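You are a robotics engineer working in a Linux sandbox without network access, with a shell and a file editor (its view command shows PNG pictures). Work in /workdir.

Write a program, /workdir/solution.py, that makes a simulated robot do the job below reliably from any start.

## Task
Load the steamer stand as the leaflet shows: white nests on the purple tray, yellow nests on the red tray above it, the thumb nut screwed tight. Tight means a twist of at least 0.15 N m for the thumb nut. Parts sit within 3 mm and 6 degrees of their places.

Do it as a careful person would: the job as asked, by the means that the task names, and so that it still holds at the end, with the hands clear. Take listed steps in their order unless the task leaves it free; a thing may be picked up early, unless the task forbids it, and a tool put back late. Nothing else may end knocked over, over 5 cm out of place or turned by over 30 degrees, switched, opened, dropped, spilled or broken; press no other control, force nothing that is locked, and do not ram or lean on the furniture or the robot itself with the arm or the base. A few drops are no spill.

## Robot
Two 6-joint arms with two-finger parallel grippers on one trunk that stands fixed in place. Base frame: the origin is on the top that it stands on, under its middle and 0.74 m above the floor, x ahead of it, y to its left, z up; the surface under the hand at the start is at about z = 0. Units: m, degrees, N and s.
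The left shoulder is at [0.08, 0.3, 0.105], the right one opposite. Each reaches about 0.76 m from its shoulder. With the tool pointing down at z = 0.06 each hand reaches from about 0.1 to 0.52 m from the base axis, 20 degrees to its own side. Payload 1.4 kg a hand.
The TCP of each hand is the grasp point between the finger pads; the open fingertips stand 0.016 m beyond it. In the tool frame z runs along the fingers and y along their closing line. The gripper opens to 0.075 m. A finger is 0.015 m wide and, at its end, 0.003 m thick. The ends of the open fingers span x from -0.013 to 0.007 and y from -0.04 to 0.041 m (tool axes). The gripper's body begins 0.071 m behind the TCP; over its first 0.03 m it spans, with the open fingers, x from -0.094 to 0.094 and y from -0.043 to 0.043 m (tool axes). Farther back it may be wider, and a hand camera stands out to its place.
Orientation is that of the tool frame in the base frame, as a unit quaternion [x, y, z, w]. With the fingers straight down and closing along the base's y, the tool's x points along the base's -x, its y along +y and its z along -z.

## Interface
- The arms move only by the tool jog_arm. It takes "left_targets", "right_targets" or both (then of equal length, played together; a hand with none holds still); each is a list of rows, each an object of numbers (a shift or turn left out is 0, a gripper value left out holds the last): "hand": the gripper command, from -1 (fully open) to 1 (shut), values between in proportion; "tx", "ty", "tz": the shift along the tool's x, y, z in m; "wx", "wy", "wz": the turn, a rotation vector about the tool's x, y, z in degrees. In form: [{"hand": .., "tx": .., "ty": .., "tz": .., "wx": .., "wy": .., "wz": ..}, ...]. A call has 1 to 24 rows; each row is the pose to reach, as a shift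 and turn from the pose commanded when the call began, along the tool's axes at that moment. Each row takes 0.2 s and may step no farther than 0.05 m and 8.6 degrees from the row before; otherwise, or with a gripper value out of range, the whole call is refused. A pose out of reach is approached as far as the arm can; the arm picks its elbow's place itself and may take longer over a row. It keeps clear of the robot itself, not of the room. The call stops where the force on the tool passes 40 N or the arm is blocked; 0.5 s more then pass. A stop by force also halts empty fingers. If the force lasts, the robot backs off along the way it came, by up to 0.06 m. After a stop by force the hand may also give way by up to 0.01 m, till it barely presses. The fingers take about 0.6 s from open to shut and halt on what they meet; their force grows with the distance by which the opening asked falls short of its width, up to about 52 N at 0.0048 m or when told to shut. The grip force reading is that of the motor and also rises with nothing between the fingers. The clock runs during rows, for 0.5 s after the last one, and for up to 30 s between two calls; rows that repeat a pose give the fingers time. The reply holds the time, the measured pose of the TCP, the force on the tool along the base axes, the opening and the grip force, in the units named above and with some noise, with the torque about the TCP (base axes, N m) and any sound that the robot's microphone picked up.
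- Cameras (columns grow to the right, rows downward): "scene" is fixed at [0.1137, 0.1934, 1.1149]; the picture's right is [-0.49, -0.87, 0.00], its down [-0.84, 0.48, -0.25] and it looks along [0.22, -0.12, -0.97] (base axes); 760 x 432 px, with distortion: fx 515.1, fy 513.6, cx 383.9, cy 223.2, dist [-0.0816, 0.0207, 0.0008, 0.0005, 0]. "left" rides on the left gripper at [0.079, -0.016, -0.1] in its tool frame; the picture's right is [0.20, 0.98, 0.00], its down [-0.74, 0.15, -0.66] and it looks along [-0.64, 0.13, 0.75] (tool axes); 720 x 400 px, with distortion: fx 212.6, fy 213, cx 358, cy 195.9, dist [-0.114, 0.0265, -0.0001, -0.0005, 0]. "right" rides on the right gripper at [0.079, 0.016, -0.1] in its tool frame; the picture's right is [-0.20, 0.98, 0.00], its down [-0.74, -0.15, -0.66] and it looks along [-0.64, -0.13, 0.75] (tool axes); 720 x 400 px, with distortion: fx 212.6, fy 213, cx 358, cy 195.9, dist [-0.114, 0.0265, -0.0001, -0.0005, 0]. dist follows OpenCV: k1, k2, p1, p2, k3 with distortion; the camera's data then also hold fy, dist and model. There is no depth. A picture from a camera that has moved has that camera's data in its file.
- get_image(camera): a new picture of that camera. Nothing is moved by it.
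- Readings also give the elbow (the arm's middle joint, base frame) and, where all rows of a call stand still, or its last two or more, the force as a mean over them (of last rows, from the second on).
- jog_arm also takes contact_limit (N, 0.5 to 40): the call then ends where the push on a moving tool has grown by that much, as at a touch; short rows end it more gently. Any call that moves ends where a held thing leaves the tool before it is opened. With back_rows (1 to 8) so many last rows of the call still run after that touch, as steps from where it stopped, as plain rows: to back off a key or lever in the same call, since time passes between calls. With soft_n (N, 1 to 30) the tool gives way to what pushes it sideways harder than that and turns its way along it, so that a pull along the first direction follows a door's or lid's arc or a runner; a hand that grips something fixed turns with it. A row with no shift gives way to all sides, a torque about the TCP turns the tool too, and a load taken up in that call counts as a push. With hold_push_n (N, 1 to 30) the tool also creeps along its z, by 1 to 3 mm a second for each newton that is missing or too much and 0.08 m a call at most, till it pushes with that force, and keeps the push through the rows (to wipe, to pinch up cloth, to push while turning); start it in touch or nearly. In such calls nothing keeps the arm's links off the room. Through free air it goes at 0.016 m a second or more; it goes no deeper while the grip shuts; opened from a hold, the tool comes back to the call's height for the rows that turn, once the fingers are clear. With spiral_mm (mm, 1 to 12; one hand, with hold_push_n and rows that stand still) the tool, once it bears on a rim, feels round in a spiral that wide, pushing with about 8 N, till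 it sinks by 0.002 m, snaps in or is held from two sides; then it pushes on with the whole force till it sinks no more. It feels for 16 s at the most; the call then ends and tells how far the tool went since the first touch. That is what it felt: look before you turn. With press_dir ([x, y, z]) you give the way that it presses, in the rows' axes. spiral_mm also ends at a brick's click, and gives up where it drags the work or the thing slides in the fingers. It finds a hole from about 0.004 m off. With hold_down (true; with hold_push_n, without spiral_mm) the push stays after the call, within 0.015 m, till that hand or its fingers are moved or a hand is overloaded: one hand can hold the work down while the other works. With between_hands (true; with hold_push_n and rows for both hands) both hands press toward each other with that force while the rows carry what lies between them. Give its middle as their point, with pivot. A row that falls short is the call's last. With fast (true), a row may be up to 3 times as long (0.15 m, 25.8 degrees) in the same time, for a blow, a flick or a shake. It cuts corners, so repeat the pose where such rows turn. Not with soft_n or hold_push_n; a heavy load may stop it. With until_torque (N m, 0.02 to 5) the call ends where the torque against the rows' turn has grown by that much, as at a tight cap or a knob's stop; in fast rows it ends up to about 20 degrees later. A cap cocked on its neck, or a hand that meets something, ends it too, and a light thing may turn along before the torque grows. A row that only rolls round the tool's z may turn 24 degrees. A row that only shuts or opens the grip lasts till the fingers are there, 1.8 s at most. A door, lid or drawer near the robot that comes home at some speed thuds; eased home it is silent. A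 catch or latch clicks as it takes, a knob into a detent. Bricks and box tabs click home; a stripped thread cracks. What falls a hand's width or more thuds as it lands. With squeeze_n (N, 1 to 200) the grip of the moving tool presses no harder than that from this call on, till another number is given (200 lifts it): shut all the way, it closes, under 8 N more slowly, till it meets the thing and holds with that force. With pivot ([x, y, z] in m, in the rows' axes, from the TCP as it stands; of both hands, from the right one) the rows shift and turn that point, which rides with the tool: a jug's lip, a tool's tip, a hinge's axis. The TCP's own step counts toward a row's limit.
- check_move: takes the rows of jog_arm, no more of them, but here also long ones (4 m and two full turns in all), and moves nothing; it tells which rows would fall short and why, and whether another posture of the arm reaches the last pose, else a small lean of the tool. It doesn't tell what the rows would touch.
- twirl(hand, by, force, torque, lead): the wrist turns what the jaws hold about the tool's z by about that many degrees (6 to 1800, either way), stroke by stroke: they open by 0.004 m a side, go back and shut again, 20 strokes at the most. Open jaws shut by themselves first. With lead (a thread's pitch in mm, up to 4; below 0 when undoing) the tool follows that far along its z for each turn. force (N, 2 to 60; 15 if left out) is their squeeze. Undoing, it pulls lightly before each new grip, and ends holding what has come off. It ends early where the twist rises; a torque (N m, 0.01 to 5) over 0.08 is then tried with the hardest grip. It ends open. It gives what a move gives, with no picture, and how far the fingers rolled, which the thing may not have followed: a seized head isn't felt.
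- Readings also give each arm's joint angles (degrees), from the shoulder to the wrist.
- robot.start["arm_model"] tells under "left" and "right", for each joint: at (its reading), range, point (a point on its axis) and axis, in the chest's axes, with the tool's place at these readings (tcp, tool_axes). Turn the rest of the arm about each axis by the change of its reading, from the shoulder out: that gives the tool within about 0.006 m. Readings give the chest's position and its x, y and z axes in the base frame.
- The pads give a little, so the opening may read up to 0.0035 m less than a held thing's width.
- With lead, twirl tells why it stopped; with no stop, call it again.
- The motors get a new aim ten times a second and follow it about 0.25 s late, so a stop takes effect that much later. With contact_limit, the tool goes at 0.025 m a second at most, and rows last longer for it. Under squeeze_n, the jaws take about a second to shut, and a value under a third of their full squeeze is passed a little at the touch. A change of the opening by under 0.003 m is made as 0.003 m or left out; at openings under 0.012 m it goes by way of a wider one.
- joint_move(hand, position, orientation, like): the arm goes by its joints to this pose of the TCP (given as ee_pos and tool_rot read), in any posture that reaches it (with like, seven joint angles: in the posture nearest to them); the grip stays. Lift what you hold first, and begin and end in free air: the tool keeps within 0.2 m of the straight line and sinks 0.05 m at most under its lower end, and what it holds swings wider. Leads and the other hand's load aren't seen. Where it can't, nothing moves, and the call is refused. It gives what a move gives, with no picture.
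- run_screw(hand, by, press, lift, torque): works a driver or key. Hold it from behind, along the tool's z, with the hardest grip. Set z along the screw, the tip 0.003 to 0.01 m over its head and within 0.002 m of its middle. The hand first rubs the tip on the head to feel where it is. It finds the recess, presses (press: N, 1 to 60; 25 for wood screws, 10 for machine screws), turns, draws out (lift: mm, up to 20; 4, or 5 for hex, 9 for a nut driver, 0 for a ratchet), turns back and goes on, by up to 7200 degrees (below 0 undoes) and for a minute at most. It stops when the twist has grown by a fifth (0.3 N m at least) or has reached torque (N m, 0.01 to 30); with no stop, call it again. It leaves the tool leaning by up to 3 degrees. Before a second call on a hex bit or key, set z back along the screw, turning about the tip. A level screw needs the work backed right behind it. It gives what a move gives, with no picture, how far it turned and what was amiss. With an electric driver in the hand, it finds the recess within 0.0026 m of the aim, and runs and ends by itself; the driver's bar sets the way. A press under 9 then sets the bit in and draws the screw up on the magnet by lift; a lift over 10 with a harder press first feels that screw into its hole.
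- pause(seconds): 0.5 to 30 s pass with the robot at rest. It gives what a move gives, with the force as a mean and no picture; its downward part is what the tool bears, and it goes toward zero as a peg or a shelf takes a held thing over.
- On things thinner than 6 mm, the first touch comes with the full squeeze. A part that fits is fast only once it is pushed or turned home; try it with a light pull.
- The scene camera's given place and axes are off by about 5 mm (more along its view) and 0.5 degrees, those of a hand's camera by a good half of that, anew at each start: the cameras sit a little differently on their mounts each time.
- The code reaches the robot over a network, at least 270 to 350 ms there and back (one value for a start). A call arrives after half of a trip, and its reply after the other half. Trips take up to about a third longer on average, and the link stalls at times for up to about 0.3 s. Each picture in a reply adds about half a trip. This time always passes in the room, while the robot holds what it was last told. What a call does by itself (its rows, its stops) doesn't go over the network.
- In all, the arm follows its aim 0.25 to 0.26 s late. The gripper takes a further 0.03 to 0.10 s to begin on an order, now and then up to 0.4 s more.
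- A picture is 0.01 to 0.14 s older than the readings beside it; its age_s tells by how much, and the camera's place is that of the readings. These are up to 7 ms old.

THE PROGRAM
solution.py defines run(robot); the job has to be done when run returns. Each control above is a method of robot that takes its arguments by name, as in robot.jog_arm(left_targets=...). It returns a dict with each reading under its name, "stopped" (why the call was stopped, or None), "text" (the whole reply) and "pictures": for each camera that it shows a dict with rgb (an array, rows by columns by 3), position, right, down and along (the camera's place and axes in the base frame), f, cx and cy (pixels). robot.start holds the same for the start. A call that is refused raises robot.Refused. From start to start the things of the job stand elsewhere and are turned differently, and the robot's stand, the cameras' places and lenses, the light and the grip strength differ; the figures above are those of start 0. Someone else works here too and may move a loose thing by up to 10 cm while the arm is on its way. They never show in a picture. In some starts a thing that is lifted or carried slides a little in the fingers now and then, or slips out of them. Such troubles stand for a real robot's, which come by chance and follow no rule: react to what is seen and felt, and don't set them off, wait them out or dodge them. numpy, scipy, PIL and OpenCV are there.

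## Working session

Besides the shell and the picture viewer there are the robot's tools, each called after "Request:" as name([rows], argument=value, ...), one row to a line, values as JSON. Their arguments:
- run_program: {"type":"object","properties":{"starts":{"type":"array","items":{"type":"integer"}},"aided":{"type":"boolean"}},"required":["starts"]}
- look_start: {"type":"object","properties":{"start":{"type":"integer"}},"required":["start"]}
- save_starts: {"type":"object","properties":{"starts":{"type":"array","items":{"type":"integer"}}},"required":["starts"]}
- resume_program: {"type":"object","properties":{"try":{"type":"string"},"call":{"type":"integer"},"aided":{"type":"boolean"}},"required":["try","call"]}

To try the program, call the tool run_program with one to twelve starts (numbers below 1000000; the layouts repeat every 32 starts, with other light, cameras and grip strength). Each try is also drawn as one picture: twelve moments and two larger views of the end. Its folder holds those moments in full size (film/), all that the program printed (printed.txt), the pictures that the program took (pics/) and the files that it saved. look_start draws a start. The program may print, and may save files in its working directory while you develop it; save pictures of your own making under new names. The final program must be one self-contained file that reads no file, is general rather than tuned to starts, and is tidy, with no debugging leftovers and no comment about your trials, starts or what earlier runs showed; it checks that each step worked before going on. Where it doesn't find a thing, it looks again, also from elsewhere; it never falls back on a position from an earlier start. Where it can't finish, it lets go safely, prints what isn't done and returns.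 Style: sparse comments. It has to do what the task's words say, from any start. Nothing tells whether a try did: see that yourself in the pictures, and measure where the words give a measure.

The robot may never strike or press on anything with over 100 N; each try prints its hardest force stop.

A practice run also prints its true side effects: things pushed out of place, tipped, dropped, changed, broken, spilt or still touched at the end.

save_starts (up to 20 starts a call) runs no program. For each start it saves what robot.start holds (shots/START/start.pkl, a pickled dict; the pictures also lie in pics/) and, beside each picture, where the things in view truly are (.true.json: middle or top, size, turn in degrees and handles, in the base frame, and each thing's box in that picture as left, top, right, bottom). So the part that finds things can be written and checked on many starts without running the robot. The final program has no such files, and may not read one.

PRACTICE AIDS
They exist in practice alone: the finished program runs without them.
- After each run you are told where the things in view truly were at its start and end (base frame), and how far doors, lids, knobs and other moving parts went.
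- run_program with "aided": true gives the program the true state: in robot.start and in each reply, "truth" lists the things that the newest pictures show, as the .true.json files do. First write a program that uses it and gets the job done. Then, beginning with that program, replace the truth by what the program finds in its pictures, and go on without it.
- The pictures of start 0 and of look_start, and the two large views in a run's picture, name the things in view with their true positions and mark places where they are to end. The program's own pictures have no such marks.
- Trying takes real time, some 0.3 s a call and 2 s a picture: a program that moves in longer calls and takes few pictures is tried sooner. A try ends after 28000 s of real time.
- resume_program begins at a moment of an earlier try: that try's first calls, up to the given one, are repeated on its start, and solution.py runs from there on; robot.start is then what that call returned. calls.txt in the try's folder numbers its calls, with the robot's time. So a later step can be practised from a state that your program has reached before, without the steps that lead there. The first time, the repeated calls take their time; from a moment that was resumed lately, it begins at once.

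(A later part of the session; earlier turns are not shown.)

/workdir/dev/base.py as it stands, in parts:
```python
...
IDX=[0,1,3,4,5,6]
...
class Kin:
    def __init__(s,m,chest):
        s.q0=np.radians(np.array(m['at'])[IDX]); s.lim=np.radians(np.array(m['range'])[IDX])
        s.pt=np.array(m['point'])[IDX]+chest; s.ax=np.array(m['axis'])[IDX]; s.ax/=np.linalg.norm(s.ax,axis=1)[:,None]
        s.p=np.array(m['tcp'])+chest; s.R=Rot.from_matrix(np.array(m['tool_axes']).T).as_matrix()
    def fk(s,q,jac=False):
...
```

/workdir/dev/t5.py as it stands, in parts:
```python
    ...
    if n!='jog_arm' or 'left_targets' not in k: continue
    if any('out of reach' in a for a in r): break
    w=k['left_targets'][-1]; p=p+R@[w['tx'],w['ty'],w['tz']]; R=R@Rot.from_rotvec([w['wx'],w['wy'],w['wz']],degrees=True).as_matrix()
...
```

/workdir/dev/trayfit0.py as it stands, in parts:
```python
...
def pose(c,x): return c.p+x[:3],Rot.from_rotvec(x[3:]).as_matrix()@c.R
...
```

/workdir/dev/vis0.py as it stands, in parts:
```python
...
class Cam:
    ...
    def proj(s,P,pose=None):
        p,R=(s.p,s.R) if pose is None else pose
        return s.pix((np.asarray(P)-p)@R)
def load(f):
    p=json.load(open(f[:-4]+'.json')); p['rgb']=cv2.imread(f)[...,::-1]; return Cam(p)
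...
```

View /workdir/dev/m1.png

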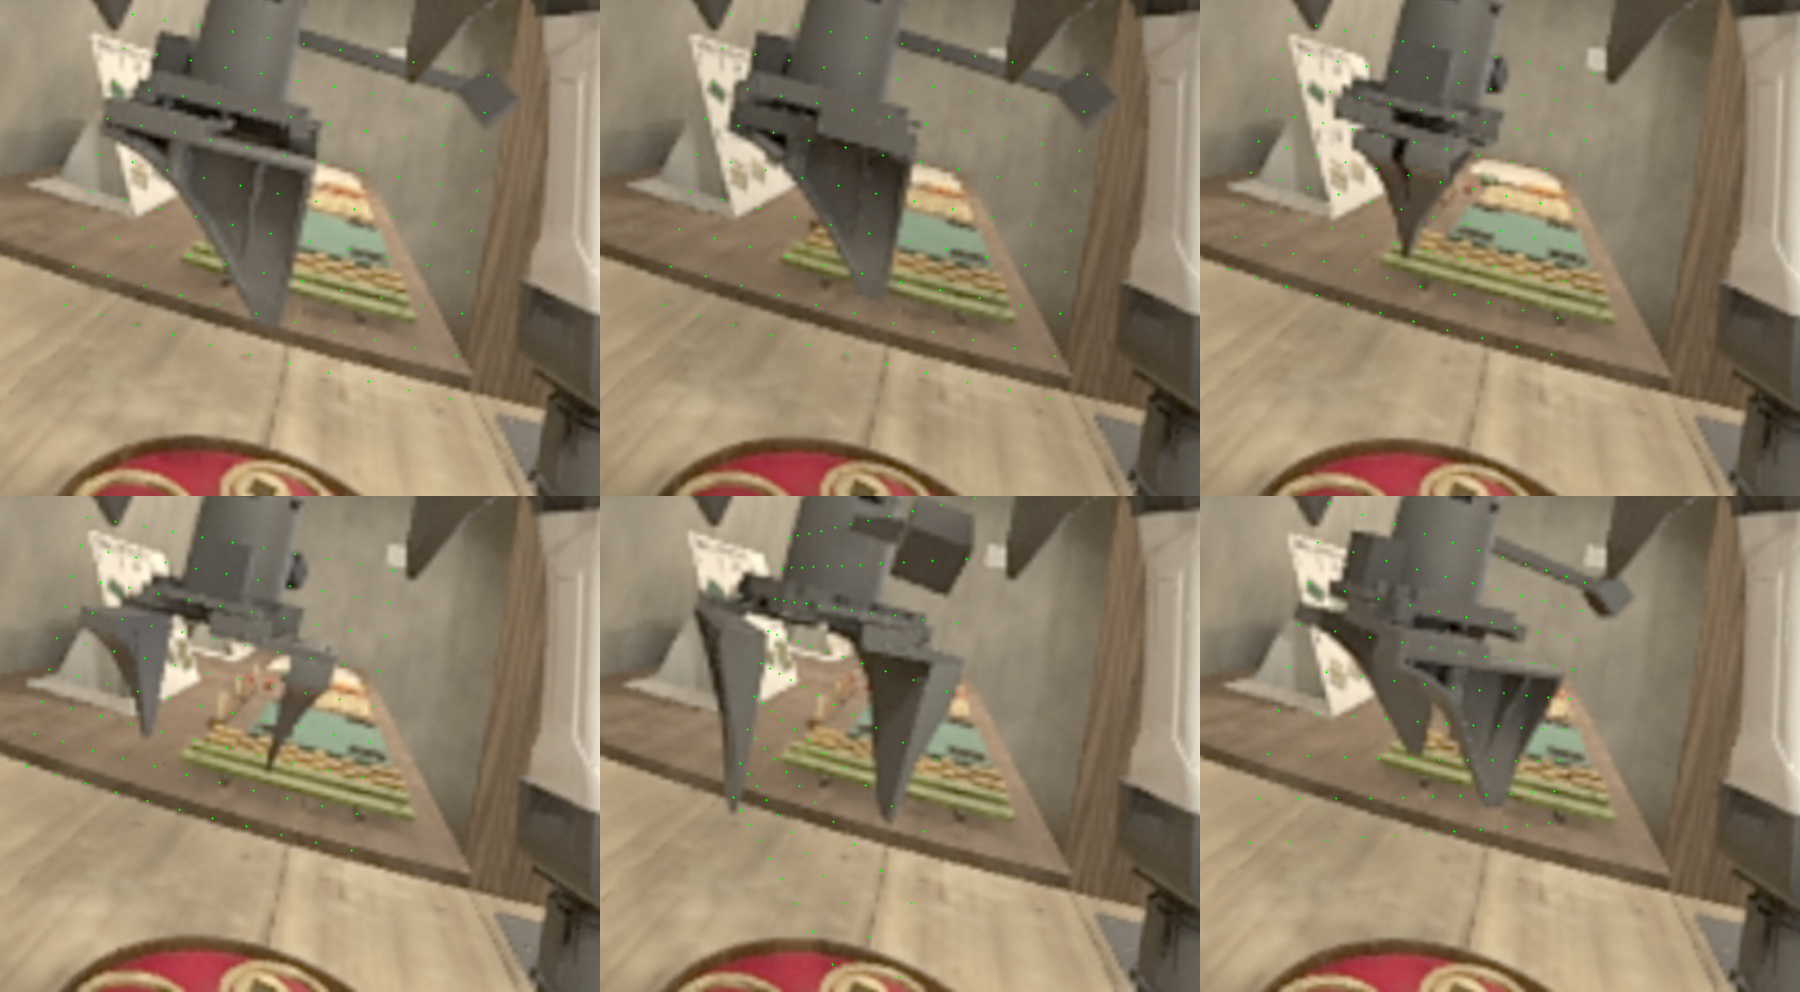

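```bash
cd /workdir/dev; cat > t14.py <<'E'
from vis0 import *
np.set_printoptions(suppress=True,precision=1)
L=pickle.load(open('../runs/009_start25/log.pkl','rb'))
P=[]
for i,(n,k,r,qc) in enumerate(L):
    if 'right_ee_pos' in r: last=r
    if n=='get_image': P.append((Cam(r['pictures']['left']),np.array(last['right_ee_pos']),Rot.from_quat(last['right_tool_rot']).as_matrix()))
ims=[]
for k,(ax,val) in ((1,(1,0.)),(3,(0,0.))):
    c,p,R=P[k]
    a,z=np.meshgrid(np.arange(-.12,.12,.00025),np.arange(-.15,.04,.00025))
    G=np.stack([a,0*a+val,z] if ax==1 else [0*a+val,a,z],-1)
    uv=c.proj(p+G@R.T).astype(np.float32)
    im=cv2.remap(((c.rgb[...,::-1]/255)**.6*255).astype(np.uint8),uv[...,0],uv[...,1],cv2.INTER_CUBIC)
    for v in range(-120,120,10): cv2.line(im,((v+120)*4,0),((v+120)*4,760),(0,255,0) if v==0 else (255,200,0) if v%50==0 else (120,90,0),1)
    for v in range(-150,40,10): cv2.line(im,(0,(v+150)*4),(960,(v+150)*4),(0,255,0) if v==0 else (255,200,0) if v%50==0 else (120,90,0),1)
    ims.append(im)
cv2.imwrite('m1.png',np.hstack(ims))
E
python t14.py
```

```text
(no output)
```

View /workdir/dev/m1.png

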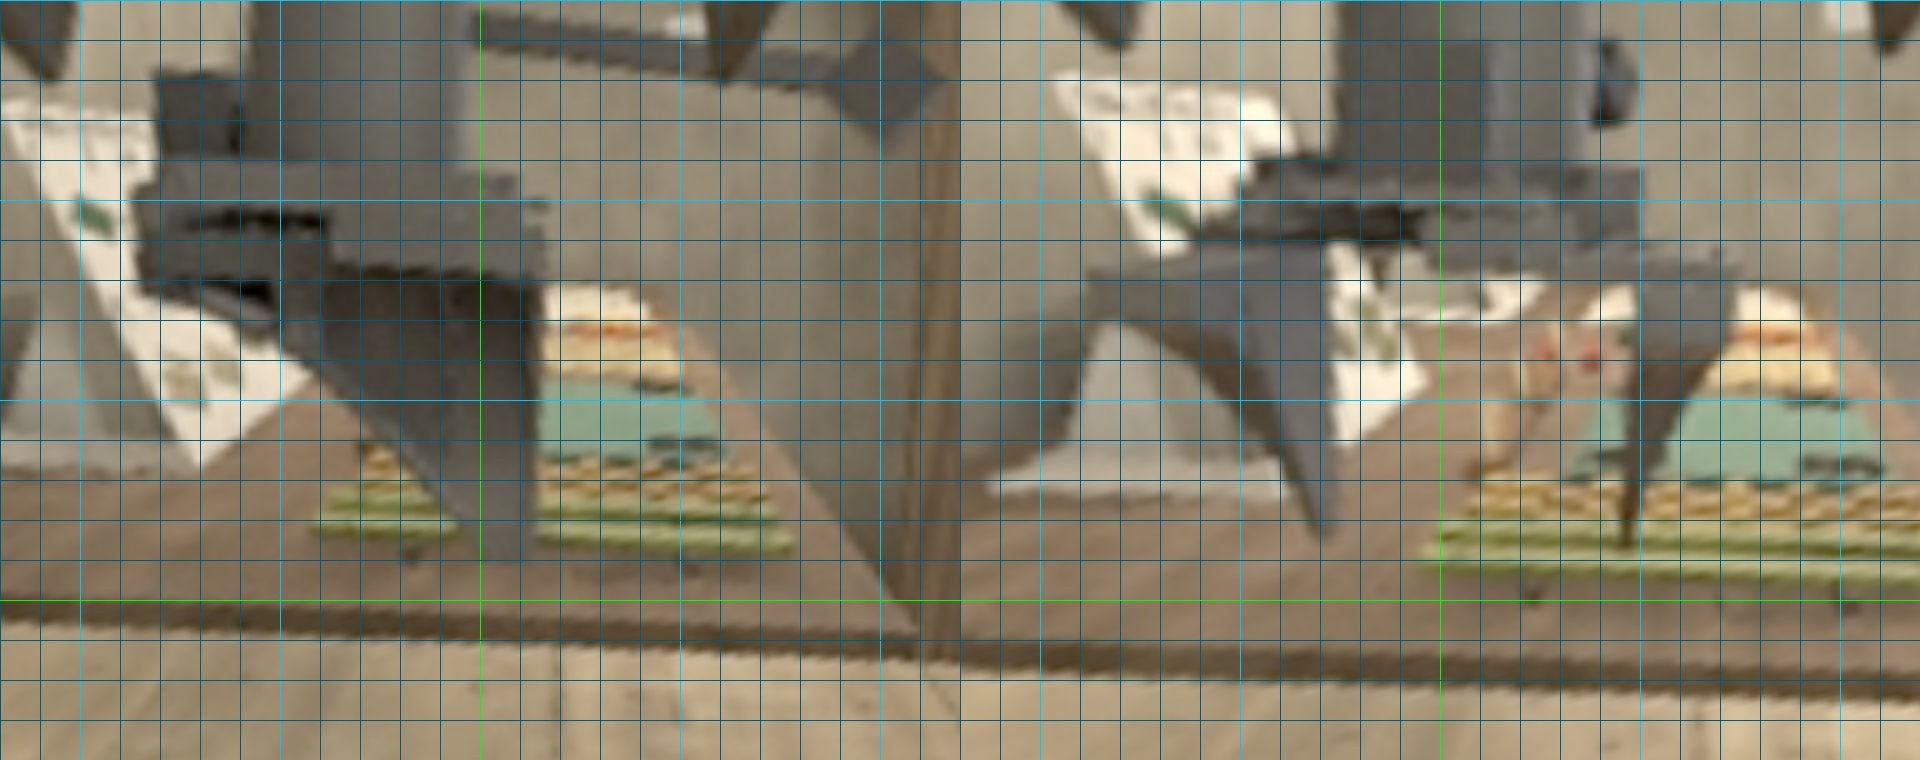

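```bash
cd /workdir
sed -n '/^def run/,$p' runs/007_start3/solution.py; cd dev; python - <<'E'
from base import *
L=pickle.load(open('../runs/007_start3/log.pkl','rb'))
K=Kin(L[0][2]['arm_model']['left'],np.array(L[0][2]['chest position']))
n=0
for name,k,r,qc in L[1:]:
    if 'left_ee_pos' not in r: continue
    q=np.array(r['left_joint angles'])[IDX]
    print(name[:3],'%.1f'%r['t'],len(k.get('left_targets',[])),' '.join('%6.1f'%v for v in np.degrees(qc['left'])),'|',' '.join('%5.1f'%v for v in np.degrees(qc['left'])-q)); n+=1
    if n>75: break
E
```

```text
def run(robot):
    b=Bot(robot); h='left'
    t0=time.time()
    for p,R in (([.27,.375,.13],toolR(20,8)),([.45,.2,.17],toolR(-10,28))):
        r=b.sync(h,p,R); print('joint_move',r['t'],np.degrees(b.qc[h]-b.q(h)),time.time()-t0)
        for i in range(2):
            r=b.call('pause',seconds=2); print('pause',r['t'],np.degrees(b.qc[h]-b.q(h)))
        q0=b.qc[h].copy(); sg=np.array([.4,1,-1,1,1,1])
        for i,a in enumerate(list(np.arange(.5,4.1,.5))+list(np.arange(3.5,-4.1,-.5))+list(np.arange(-3.5,.1,.5))):
            r=b.rows(h,[q0+np.radians(a)*sg]); print(a,r['t'],'cmd-meas',np.degrees(b.qc[h]-b.q(h)),'meas',np.degrees(b.q(h)-q0),r[h+'_ft_force'],r[h+'_moment'])
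            if p[0]<.3 and i%2: b.snap(h)
        band=np.radians([.6,1.3,1.3,1.2,1.1,1.1])
        for n in (6,10,16,22):
          for s in (1,-1):
            b.goq(h,q0+s*np.radians(2.5)*sg)
            r=b.rows(h,[q0]+[q0+band*np.sign(sg)*(1-i/n*.7)*(-1)**(i//2) for i in range(n)]+[q0]); print('dither',n,r['t'],np.degrees(b.qc[h]-b.q(h)),(b.pose(h)[0]-p)*1000)
    print(time.time()-t0)
    b.go('left',[.33,.12,.22],toolR(-75,40))
    b.sync('right',[.36,-.2,.2],toolR(0,20))
    for az in (0,45,-45,90):
        for tl in (20,25,30,35):
            p=[.36,-.07,.16];R=toolR(30,tl,az)
            if b.K['right'].ok(np.array(p),R) is not None: break
        b.go('right',p,R); b.snap('left')
    b.save()
joi 1.3 0  -19.7   -8.5  110.5   70.1   90.0    0.3 |  -0.3  -0.0   0.7  -1.7   0.0  -0.4
pau 4.2 0  -19.7   -8.5  110.5   70.1   90.0    0.3 |  -0.2  -0.0   0.6  -0.3   0.0  -0.4
pau 7.2 0  -19.7   -8.5  110.5   70.1   90.0    0.3 |  -0.2  -0.0   0.5  -0.3   0.0  -0.4
jog 8.4 1  -19.5   -8.0  110.0   70.6   90.5    0.8 |  -0.0   0.5   0.1   0.2   0.5   0.1
jog 9.6 1  -19.3   -7.5  109.5   71.1   91.0    1.3 |   0.1   0.6  -0.4   0.6   0.7   0.5
jog 11.3 1  -19.1   -7.0  109.0   71.6   91.5    1.8 |   0.3   0.6  -0.9   0.6   0.8   0.7
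jog 12.4 1  -18.9   -6.5  108.5   72.1   92.0    2.3 |   0.3   0.8  -1.1   0.8   0.7   0.6
jog 14.1 1  -18.7   -6.0  108.0   72.6   92.5    2.8 |   0.5   0.4  -1.0   0.8   0.8   0.5
jog 15.2 1  -18.5   -5.5  107.5   73.1   93.0    3.3 |   0.6   0.7  -0.9   0.7   0.9   0.7
jog 16.8 1  -18.3   -5.0  107.0   73.6   93.5    3.8 |   0.3   0.9  -1.3   0.8   0.5   0.6
jog 17.9 1  -18.1   -4.5  106.5   74.1   94.0    4.3 |   0.5   0.7  -0.9   0.5   0.7   0.8
jog 19.5 1  -18.3   -5.0  107.0   73.6   93.5    3.8 |   0.3   0.2  -0.4  -0.0   0.3   0.4
jog 20.6 1  -18.5   -5.5  107.5   73.1   93.0    3.3 |   0.2  -0.3   0.1  -0.5  -0.2  -0.1
jog 22.2 1  -18.7   -6.0  108.0   72.6   92.5    2.8 |   0.1  -0.7   0.6  -0.5  -0.5  -0.6
jog 23.3 1  -18.9   -6.5  108.5   72.1   92.0    2.3 |  -0.1  -0.7   0.7  -0.5  -0.8  -0.6
jog 25.1 1  -19.1   -7.0  109.0   71.6   91.5    1.8 |  -0.2  -1.0   1.1  -0.7  -0.9  -0.6
jog 26.2 1  -19.3   -7.5  109.5   71.1   91.0    1.3 |  -0.3  -1.2   1.2  -0.8  -0.7  -0.7
jog 28.1 1  -19.5   -8.0  110.0   70.6   90.5    0.8 |  -0.3  -0.9   0.8  -0.6  -0.8  -0.7
jog 29.2 1  -19.7   -8.5  110.5   70.1   90.0    0.3 |  -0.3  -0.8   0.9  -0.6  -0.8  -0.7
jog 30.9 1  -19.9   -9.0  111.0   69.6   89.5   -0.2 |  -0.3  -0.8   0.6  -0.5  -0.8  -0.7
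jog 31.9 1  -20.1   -9.5  111.5   69.1   89.0   -0.7 |  -0.3  -0.7   0.6  -0.5  -0.6  -0.5
jog 33.5 1  -20.3  -10.0  112.0   68.6   88.5   -1.2 |  -0.3  -1.0   1.0  -0.8  -0.6  -0.5
jog 34.6 1  -20.5  -10.5  112.5   68.1   88.0   -1.7 |  -0.5  -0.9   0.9  -0.6  -0.8  -0.8
jog 36.5 1  -20.7  -11.0  113.0   67.6   87.5   -2.2 |  -0.5  -0.8   0.8  -0.5  -0.9  -0.8
jog 37.6 1  -20.9  -11.5  113.5   67.1   87.0   -2.7 |  -0.5  -0.8   0.6  -0.4  -0.8  -1.0
jog 39.3 1  -21.1  -12.0  114.0   66.6   86.5   -3.2 |  -0.7  -0.7   0.5  -0.3  -0.9  -0.9
jog 40.4 1  -21.3  -12.5  114.5   66.1   86.0   -3.7 |  -0.6  -1.2   1.0  -0.5  -0.9  -0.8
jog 42.1 1  -21.1  -12.0  114.0   66.6   86.5   -3.2 |  -0.2  -0.6   0.3   0.1  -0.2  -0.2
jog 43.2 1  -20.9  -11.5  113.5   67.1   87.0   -2.7 |  -0.2  -0.1  -0.2   0.6   0.1   0.2
jog 44.9 1  -20.7  -11.0  113.0   67.6   87.5   -2.2 |   0.1   0.4  -0.7   0.9   0.6   0.7
jog 46.0 1  -20.5  -10.5  112.5   68.1   88.0   -1.7 |   0.1   0.4  -0.9   0.7   0.7   0.7
jog 47.7 1  -20.3  -10.0  112.0   68.6   88.5   -1.2 |   0.3   0.4  -1.1   0.7   0.7   0.7
jog 48.8 1  -20.1   -9.5  111.5   69.1   89.0   -0.7 |   0.4   0.8  -1.2   0.8   0.6   0.6
jog 50.4 1  -19.9   -9.0  111.0   69.6   89.5   -0.2 |   0.5   0.5  -0.9   0.7   0.7   0.8
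jog 51.6 1  -19.7   -8.5  110.5   70.1   90.0    0.3 |   0.3   0.9  -1.3   0.9   0.6   0.7
jog 53.2 1  -18.7   -6.0  108.0   72.6   92.5    2.8 |   0.3   0.7  -1.2   1.1   1.0   0.9
jog 55.7 8  -19.7   -8.5  110.5   70.1   90.0    0.3 |  -0.2   0.1  -0.0   0.1  -0.3  -0.3
jog 56.8 1  -20.7  -11.0  113.0   67.6   87.5   -2.2 |  -0.5  -1.3   1.3  -1.0  -1.2  -0.9
jog 59.3 8  -19.7   -8.5  110.5   70.1   90.0    0.3 |  -0.0   0.2  -0.2   0.2  -0.1  -0.0
jog 60.4 1  -18.7   -6.0  108.0   72.6   92.5    2.8 |   0.5   0.7  -0.8   0.8   1.0   1.1
jog 63.8 12  -19.7   -8.5  110.5   70.1   90.0    0.3 |  -0.2  -0.1  -0.2  -0.0  -0.2  -0.0
jog 64.8 1  -20.7  -11.0  113.0   67.6   87.5   -2.2 |  -0.7  -0.9   1.0  -0.9  -1.3  -1.2
jog 68.1 12  -19.7   -8.5  110.5   70.1   90.0    0.3 |  -0.0  -0.4  -0.1   0.1   0.1   0.1
jog 69.2 1  -18.7   -6.0  108.0   72.6   92.5    2.8 |   0.2   0.6  -0.9   1.0   0.7   0.7
jog 73.7 18  -19.7   -8.5  110.5   70.1   90.0    0.3 |  -0.1  -0.2  -0.1   0.2  -0.1  -0.0
jog 74.7 1  -20.7  -11.0  113.0   67.6   87.5   -2.2 |  -0.6  -0.9   1.1  -1.0  -1.2  -1.1
jog 79.2 18  -19.7   -8.5  110.5   70.1   90.0    0.3 |  -0.0  -0.3  -0.1   0.2   0.0  -0.0
jog 80.3 1  -18.7   -6.0  108.0   72.6   92.5    2.8 |   0.3   0.8  -1.0   1.1   0.9   1.0
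jog 86.0 24  -19.7   -8.5  110.5   70.1   90.0    0.3 |  -0.1  -0.2  -0.0  -0.0  -0.1  -0.1
jog 87.3 1  -20.7  -11.0  113.0   67.6   87.5   -2.2 |  -0.5  -1.1   1.1  -0.7  -0.9  -0.7
jog 93.0 24  -19.7   -8.5  110.5   70.1   90.0    0.3 |  -0.1  -0.2  -0.0  -0.0  -0.1  -0.1
joi 94.4 0   14.9   13.1   81.4   57.6   92.3    4.3 |  -0.2   0.8  -0.8  -0.4   1.0   0.8
pau 97.3 0   14.9   13.1   81.4   57.6   92.3    4.3 |  -0.2   0.8  -0.8  -0.4   0.6   0.4
pau 100.2 0   14.9   13.1   81.4   57.6   92.3    4.3 |  -0.2   0.7  -0.7  -0.4   0.6   0.4
jog 101.3 1   15.1   13.6   80.9   58.1   92.8    4.8 |  -0.1   1.1  -1.1   0.1   0.5   0.5
jog 102.5 1   15.3   14.1   80.4   58.6   93.3    5.3 |  -0.0   1.1  -1.2   0.6   0.8   0.7
jog 103.6 1   15.5   14.6   79.9   59.1   93.8    5.8 |   0.1   1.2  -1.3   0.9   0.7   0.6
jog 104.8 1   15.7   15.1   79.4   59.6   94.3    6.3 |   0.3   1.2  -1.3   0.9   0.5   0.5
jog 106.1 1   15.9   15.6   78.9   60.1   94.8    6.8 |   0.4   0.9  -0.9   0.7   0.7   0.5
jog 107.4 1   16.1   16.1   78.4   60.6   95.3    7.3 |   0.4   0.8  -0.9   0.7   0.9   0.5
jog 108.5 1   16.3   16.6   77.9   61.1   95.8    7.8 |   0.3   1.0  -1.1   0.9   0.6   0.5
jog 109.7 1   16.5   17.1   77.4   61.6   96.3    8.3 |   0.3   0.6  -0.5   0.5   0.7   0.4
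jog 110.8 1   16.3   16.6   77.9   61.1   95.8    7.8 |   0.2   0.1  -0.0   0.0   0.2  -0.0
jog 112.0 1   16.1   16.1   78.4   60.6   95.3    7.3 |  -0.0  -0.3   0.5  -0.5  -0.3  -0.5
jog 113.0 1   15.9   15.6   78.9   60.1   94.8    6.8 |  -0.0  -0.8   1.0  -1.0  -0.5  -0.6
jog 114.1 1   15.7   15.1   79.4   59.6   94.3    6.3 |  -0.2  -1.3   1.2  -0.9  -0.9  -0.7
jog 115.2 1   15.5   14.6   79.9   59.1   93.8    5.8 |  -0.3  -1.5   0.7  -0.9  -0.8  -0.7
jog 116.3 1   15.3   14.1   80.4   58.6   93.3    5.3 |  -0.3  -1.4   0.8  -0.8  -0.7  -0.8
jog 117.5 1   15.1   13.6   80.9   58.1   92.8    4.8 |  -0.3  -1.7   1.2  -1.1  -0.6  -0.7
jog 118.5 1   14.9   13.1   81.4   57.6   92.3    4.3 |  -0.4  -1.3   0.8  -0.7  -0.6  -0.7
jog 119.6 1   14.7   12.6   81.9   57.1   91.8    3.8 |  -0.4  -1.5   0.9  -0.9  -0.6  -0.9
jog 120.8 1   14.5   12.1   82.4   56.6   91.3    3.3 |  -0.5  -1.4   1.0  -1.0  -0.7  -0.8
jog 122.1 1   14.3   11.6   82.9   56.1   90.8    2.8 |  -0.4  -1.5   1.0  -0.8  -0.8  -0.6
jog 123.2 1   14.1   11.1   83.4   55.6   90.3    2.3 |  -0.4  -1.5   0.9  -0.9  -0.8  -0.5
jog 124.3 1   13.9   10.6   83.9   55.1   89.8    1.8 |  -0.4  -1.2   0.4  -0.5  -0.7  -0.6
jog 125.4 1   13.7   10.1   84.4   54.6   89.3    1.3 |  -0.3  -1.5   0.8  -0.6  -0.7  -0.8
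```

```bash
mkdir -p /workdir/src; cd /workdir/src; cat > a_geo.py <<'E'
"""Load the steamer stand: purple tray, white nests, red tray, yellow nests, thumb nut.

The arms' readings are only roughly true, so the program keeps a model of their errors and
fits it, together with the places of the parts, to everything that the cameras measure.
"""
import itertools

import cv2
import numpy as np
from scipy.spatial.transform import Rotation

DEG = np.pi / 180
UP = np.array([0., 0., 1.])

# Sizes of the parts, in m. Each part's frame lies in the middle of its underside.
TRAY_R, TRAY_H, FLOOR_R, FLOOR_Z, HUB_R = .098, .05, .094, .005, .0135
POCKET_AT, RING_IN, RING_OUT, RING_Z = .058, .029, .0338, .0088
DISC_R, DISC_Z, POST_HALF, POST_Z, STUD_R, STUD_Z = .08, .032, .006, .1245, .004, .148
NEST_R, NEST_H = .028, .018
NUT_R, NUT_H = .017, .024
FINGER_END, WIDE_OPEN = .016, .075


class Trouble(Exception):
    """A step did not work; it may be tried again."""


# ---------------------------------------------------------------- geometry

def norm(v):
    return np.linalg.norm(v, axis=-1)


def unit(v):
    return v / (norm(v)[..., None] + 1e-12)


def vec(*parts):
    return np.stack(np.broadcast_arrays(*parts), -1).astype(float)


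def polar(angle):
    return vec(np.cos(angle), np.sin(angle), 0)


def wrap(angle, period=2 * np.pi):
    return (angle + period / 2) % period - period / 2


def motion(shift, turn=(0., 0., 0.)):
    """4 x 4 poses from shifts and rotation vectors."""
    shift, turn = np.broadcast_arrays(np.asarray(shift, float), np.asarray(turn, float))
    T = np.tile(np.eye(4), shift.shape[:-1] + (1, 1))
    T[..., :3, :3] = Rotation.from_rotvec(turn.reshape(-1, 3).copy()).as_matrix().reshape(shift.shape + (3,))
    T[..., :3, 3] = shift
    return T


def twist(T):
    """Shift and rotation vector of poses that turn by well under half a turn."""
    sine = vec(T[..., 2, 1] - T[..., 1, 2], T[..., 0, 2] - T[..., 2, 0], T[..., 1, 0] - T[..., 0, 1]) / 2
    angle = np.arctan2(norm(sine), (T[..., 0, 0] + T[..., 1, 1] + T[..., 2, 2] - 1) / 2)
    return np.concatenate([T[..., :3, 3], unit(sine) * angle[..., None]], -1)


def inverse(T):
    out = T.copy()
    out[..., :3, :3] = np.swapaxes(T[..., :3, :3], -1, -2)
    out[..., :3, 3:] = -out[..., :3, :3] @ T[..., :3, 3:]
    return out


def apply(T, points):
    return points @ np.swapaxes(T[..., :3, :3], -1, -2) + (T[..., None, :3, 3] if T.ndim > 2 else T[:3, 3])


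def from_axes(place, axes):
    return motion(place, Rotation.from_matrix(np.array(axes, float).T).as_rotvec())


def upright(place, yaw=0.):
    return motion(place, vec(0, 0, yaw))


def yaw_of(T):
    return np.arctan2(T[..., 1, 0], T[..., 0, 0])


def lean_of(T):
    return np.arccos(np.clip(T[..., 2, 2], -1, 1))


def tool_pose(place, heading, tilt):
    """Fingers down, tilted toward `heading` about their level closing line; the camera trails."""
    return upright(place, heading) @ motion(np.zeros(3), vec(0, np.pi - np.asarray(tilt), 0))


def raised(T, height):
    return motion(vec(0, 0, height)) @ T


def grid(*axes):
    return [a.ravel() for a in np.meshgrid(*axes, indexing='ij')]
E
cat > b_arm.py <<'E'


# ---------------------------------------------------------------- arms

JOINTS = [0, 1, 3, 4, 5, 6]
# Spread of an arm's errors: joint offsets, sag of four joints, base pose, camera mount.
ARM_SPREAD = np.r_[[2.5 * DEG] * 6, .015, .015, .15, .15, [.007] * 3, [.8 * DEG] * 3, [.003] * 3, [.3 * DEG] * 3]
SCENE_SPREAD = np.r_[.005, .005, .012, [.5 * DEG] * 3]


def hand_spheres(width, side):
    """Spheres (x, y, z, radius) that fill the hand, in the tool frame."""
    out = []
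    for z in (.014, .009, .003, -.004, -.012, -.021, -.031, -.042, -.053):
        r = np.interp(z, [-.05, -.03, .016], [.012, .007, .0015])
        back = np.interp(z, [-.061, -.05, -.034, -.014, .016], [-.094, -.065, -.045, -.024, -.006])
        for x in np.linspace(back + r, .006 - r, 2 + int((.006 - back - 2 * r) / max(.007, 1.3 * r))):
            out += [(x, s * (width / 2 + r), z, r) for s in (-1, 1)]
    half = max(.032, width / 2 + .016)
    out += [(x, y, -.075, .013) for x in np.linspace(-.082, -.005, 6) for y in np.linspace(-half, half, 7)]
    out += [(-.044, 0, z, .033) for z in (-.1, -.125, -.15, -.175)] + [(-.08, 0, -.1, .018)]
    out += [(x, -.013 * side, -.105, .007) for x in np.linspace(-.01, .055, 7)]
    return np.array(out + [(.079, -.016 * side, -.1, .023)])


class Arm:
    """One arm: kinematics with and without its errors, and moves that allow for joint friction."""

    def __init__(self, robot, name):
        start, model = robot.start, robot.start['arm_model'][name]
        self.robot, self.name, self.side = robot, name, 1 if name == 'left' else -1
        self.at = np.array(model['at'])[JOINTS] * DEG
        self.low, self.high = np.array(model['range'])[JOINTS].T * DEG
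        self.points = np.array(model['point'])[JOINTS] + start['chest position']
        self.axes = unit(np.array(model['axis'])[JOINTS])
        self.screws = np.zeros((6, 4, 4))
        self.screws[:, :3, :3] = np.cross(np.eye(3), self.axes[:, None])
        self.screws[:, :3, 3] = np.cross(self.points, self.axes)
        self.flange = from_axes(np.add(model['tcp'], start['chest position']), model['tool_axes'])
        self.mount = inverse(self.flange) @ camera_pose(start['pictures'][name])
        self.base = self.points[0] * [1, 1, 0]
        self.errors = np.zeros(len(ARM_SPREAD))
        self.drag = np.tile([.35, .85, .85, .65, .65, .65], (2, 1)) * DEG
        self.q, self.aim, self.adrift = self.at.copy(), self.at.copy(), True
        self.width, self.reply, self.load = start[name + '_width'], start, None

    def links(self, q, errors=None):
        if errors is not None:
            at, along = self.joints(self.links(q))
            masses = np.stack([at[..., 1:3, :].mean(-2), at[..., 2:4, :].mean(-2), at[..., 4, :], at[..., 5, :]], -2)
            levers = masses[..., None, :, :] - at[..., 1:5, None, :]
            weight = np.array([[1.5, 1, .9, .7], [0, 1, .9, .7], [0, 0, .9, .7], [0, 0, 0, .7]])
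            torque = (np.cross((levers * weight[..., None]).sum(-2), -UP) * along[..., 1:5, :]).sum(-1)
            sag = torque * errors[..., 6:10]
            q = q + errors[..., :6] + np.concatenate([0 * sag[..., :1], sag, 0 * sag[..., :1]], -1)
            T = motion(self.points[0] + errors[..., 10:13], errors[..., 13:16]) @ motion(-self.points[0])
        else:
            T = np.eye(4)
        out = []
        for i, screw in enumerate(self.screws):
            angle = (q[..., i] - self.at[i])[..., None, None]
            T = T @ (np.eye(4) + np.sin(angle) * screw + (1 - np.cos(angle)) * (screw @ screw))
            out.append(T)
        return np.stack(out, -3)

    def joints(self, links):
        turn = links[..., :3, :3]
        return (turn @ self.points[..., None])[..., 0] + links[..., :3, 3], (turn @ self.axes[..., None])[..., 0]

    def read_pose(self, q):
        return self.links(q)[..., 5, :, :] @ self.flange

    def tool(self, q=None):
        return self.links(self.q if q is None else q, self.errors)[..., 5, :, :] @ self.flange

    def eye(self, q, errors=None):
        errors = self.errors if errors is None else errors
        return self.links(q, errors)[..., 5, :, :] @ self.flange @ self.lens(errors)

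    def lens(self, errors=None):
        errors = self.errors if errors is None else errors
        return motion(errors[..., 16:19]) @ self.mount @ motion(np.zeros(3), errors[..., 19:])

    def jacobian(self, links, point):
        at, along = self.joints(links)
        return np.swapaxes(np.concatenate([np.cross(along, point[..., None, :] - at), along], -1), -1, -2)

    def solve(self, goal, q=None, true=True, margin=3 * DEG):
        """Joint readings at which the tool is at `goal`, and whether there are any."""
        low, high = self.low + margin, self.high - margin
        low[2] += 3 * margin
        if q is None:
            bearing = np.arctan2(goal[..., 1, 3] - self.base[1], goal[..., 0, 3] - self.base[0])
            roll = wrap(np.arctan2(-goal[..., 0, 1], goal[..., 1, 1]) - bearing)
            q = vec(bearing * np.sign(self.axes[0, 2]), .3, 1.4, 1, np.pi / 2, roll * np.sign(self.axes[5, 2]))
        q = np.clip(np.broadcast_to(q, goal.shape[:-2] + (6,)), low, high)
        for _ in range(16):
            links = self.links(q, self.errors if true else None)
            T = links[..., 5, :, :] @ self.flange
            miss = np.concatenate([(goal - T)[..., :3, 3], twist(goal @ inverse(T))[..., 3:]], -1)
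            if np.abs(miss).max() < 1e-5:
                break
            J = self.jacobian(links, T[..., :3, 3])
            Jt = np.swapaxes(J, -1, -2)
            step = np.linalg.solve(Jt @ J + 1e-4 * np.eye(6), Jt @ miss[..., None])[..., 0]
            q = np.clip(q + step / np.maximum(1, np.abs(step).max(-1, keepdims=True) / .5), low, high)
        return q, np.abs(miss).max(-1) < 5e-4

    def spheres(self, q, width=None, load=None):
        """Centres and radii of spheres round the hand, its load and the arm."""
        links = self.links(q, self.errors)
        hand = hand_spheres(self.width if width is None else width, self.side)
        if load is not None:
            hand = np.vstack([hand, load])
        at, _ = self.joints(links)
        share = np.linspace(0, 1, 7)[:, None]
        limbs = [at[..., i:i + 1, :] * (1 - share) + at[..., i + 1:i + 2, :] * share for i in (2, 1)]
        centres = [apply(links[..., 5, :, :] @ self.flange, hand[:, :3]), at[..., 4:5, :]] + limbs
        return np.concatenate(centres, -2), np.r_[hand[:, 3], [.04] * 15]

    def call(self, control, **arguments):
        reply = self.reply = getattr(self.robot, control)(**arguments)
        read = motion(reply[self.name + '_ee_pos'], Rotation.from_quat(reply[self.name + '_tool_rot']).as_rotvec())
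        self.q = self.solve(read, np.array(reply[self.name + '_joint angles'])[JOINTS] * DEG, False, -DEG)[0]
        self.width = reply[self.name + '_width']
        return reply

    def lose_aim(self):
        self.aim, self.adrift = self.q.copy(), True

    def find_aim(self):
        """Rows count from the commanded pose, which only a joint move sets outright."""
        self.aim = np.clip(self.q, self.low + DEG, self.high - DEG)
        T = self.read_pose(self.aim)
        self.call('joint_move', hand=self.name, position=T[:3, 3].tolist(),
                  orientation=Rotation.from_matrix(T[:3, :3]).as_quat().tolist())
        self.adrift = False

    def send(self, aims, widths=None, **options):
        aims = np.clip(aims, self.low + .3 * DEG, self.high - .3 * DEG)
        T = inverse(self.read_pose(self.aim)) @ self.read_pose(aims)
        turns = Rotation.from_matrix(T[:, :3, :3]).as_rotvec(degrees=True)
        rows = [dict(zip(('tx', 'ty', 'tz', 'wx', 'wy', 'wz'), row.tolist())) for row in np.c_[T[:, :3, 3], turns]]
        if widths is not None:
            for row, width in zip(rows, np.broadcast_to(widths, len(rows))):
                row['hand'] = float(np.clip(1 - 2 * width / WIDE_OPEN, -1, 1))
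        reply = self.call('jog_arm', **{self.name + '_targets': rows}, **options)
        self.aim = aims[-1]
        why = reply['stopped'] or next((key for key in reply if 'out of reach' in key), None)
        if why:
            self.lose_aim()
            raise Trouble(f'the {self.name} arm stopped: {why}')

    def slack(self, q):
        """The aim at which friction alone holds the joints at q."""
        return q + (self.drag[0] - self.drag[1]) / 2

    def push(self, way):
        """What the aim must lead by to keep the joints going that way."""
        return self.slack(0) + way * self.drag.mean(0)

    def learn_drag(self, goal, way):
        miss = np.clip((goal - self.q) * way, -.5 * DEG, .5 * DEG)
        self.drag += .6 * miss * np.array([way > .9, way < -.9])
        self.drag = np.clip(self.drag, -.4 * DEG, 2.5 * DEG)

    def follow(self, path, speed, width=None, free=True):
        """Run along closely spaced joint values, at no more than `speed` (m/s, at each of them)."""
        steps = self.lengths(path) + 1e-6
        speed = np.broadcast_to(speed, len(path))
        run = np.r_[0, np.cumsum(steps)]
        bound = np.r_[.02, speed[1:-1], .02] ** 2
        pace = np.sqrt((bound + .6 * np.abs(run - run[:, None])).min(1))
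        times = np.r_[0, np.cumsum(2 * steps / (pace[1:] + pace[:-1]))]
        if times[-1] > 4.2 and len(path) > 2:
            half = int(np.clip(np.searchsorted(times, times[-1] / 2), 1, len(path) - 2))
            self.follow(path[:half + 1], speed[:half + 1], width, False)
            return self.follow(path[half:], speed[half:], width, free)
        count = min(21, int(np.ceil(times[-1] / .2)))
        ticks = np.linspace(0, times[-1], count + 1)
        Q = np.stack([np.interp(ticks, times, column) for column in path.T], 1)
        rate = np.diff(Q, axis=0)
        ways = np.clip(np.cumsum(rate[:1], 0) / (.1 * DEG), -1, 1)
        for change in rate[1:]:
            ways = np.vstack([ways, np.clip(ways[-1] + change / (.1 * DEG), -1, 1)])
        lead = np.vstack([rate[1:], np.zeros(6)]) * [0, 0, 0, 1, 1, 1]
        aims = Q[1:] + lead + self.push(ways)
        self.send(np.vstack([aims, aims[-1], self.slack(Q[-1])]), width)
        if free:
            self.learn_drag(Q[-1], ways[-1])

    def lengths(self, path):
        T = self.read_pose(path)
        step = twist(inverse(T[..., :-1, :, :]) @ T[..., 1:, :, :])
        joints = np.abs(np.diff(path, axis=-2)).max(-1)
        return np.maximum(norm(step[..., :3]), np.maximum(.36 * norm(step[..., 3:]), .25 * joints))

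    def line(self, goal, count=None):
        """Joint values along the straight way from here to a pose."""
        here = self.tool()
        turn = twist(inverse(here) @ goal)[3:]
        share = np.linspace(0, 1, count or 3 + int(norm((goal - here)[:3, 3]) / .004 + norm(turn) / DEG))[:, None]
        T = motion(share * (goal - here)[:3, 3]) @ here @ motion(np.zeros(3), share * turn)
        path, reached = self.solve(T, self.q, margin=.5 * DEG)
        if not reached[2:].all():
            raise Trouble(f'the {self.name} arm cannot reach there')
        return path

    def glide(self, goal, speed=.05, width=None, free=True):
        self.follow(self.line(goal), speed, width, free)

    def nudge(self, change):
        way, goal = np.sign(change), self.q + change
        self.send(np.array([goal + self.push(way)] * 3 + [self.slack(goal)]))
        self.learn_drag(goal, way)

    def lowered(self, q, point, height):
        """q with the shoulder alone turned until `point` of the tool is at that height."""
        q = q.copy()
        for _ in range(3):
            links = self.links(q, self.errors)
            place = apply(links[5] @ self.flange, point)
            q[1] += (height - place[2]) / self.jacobian(links, place)[2, 1]
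        return q

    def settle(self, goal, point=np.zeros(3), within=(.001, .0015, 1.5 * DEG), hover=False, tries=8):
        """Bring `point` of the tool to where it is at `goal`, within (across, height, angle).

        The large joints move in jerks, so the wrist takes up what they leave. With `hover`, the
        hand stays up, at a spot from which the shoulder alone will lower it to the goal.
        """
        target = apply(goal, point)
        scale = 1 / np.repeat(within, [2, 1, 3])
        for attempt in range(tries + 1):
            q = self.lowered(self.q, point, target[2]) if hover else self.q
            links = self.links(q, self.errors)
            T = links[5] @ self.flange
            miss = np.r_[target - apply(T, point), twist(goal @ inverse(T))[3:]] * scale
            worst = max(norm(miss[:2]), abs(miss[2]), norm(miss[3:]))
            if worst < 1 or attempt == tries:
                return worst
            J = self.jacobian(links, apply(T, point)) * scale[:, None]
            jerk = np.array([.15, 0 if hover else .25, .3, .1, .1, .1]) * DEG * norm(J.T)
            best = None
            for chosen in itertools.product([False, True], repeat=6):
                chosen = np.array(chosen)
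                change = np.zeros(6)
                change[chosen] = np.linalg.lstsq(J[:, chosen], miss, rcond=None)[0]
                cost = np.sum((miss - J @ change) ** 2) + np.sum(jerk[chosen] ** 2)
                if change[[0, 2, 3, 4, 5] if hover else slice(None)].any() and (best is None or cost < best[0]):
                    best = cost, change
            self.nudge(np.clip(best[1], -2.5 * DEG, 2.5 * DEG) * [1, not hover, 1, 1, 1, 1])

    def grip(self, width, squeeze=None):
        self.send(np.array([self.aim]), width, **({} if squeeze is None else {'squeeze_n': squeeze}))
E
```

```text
(no output)
```

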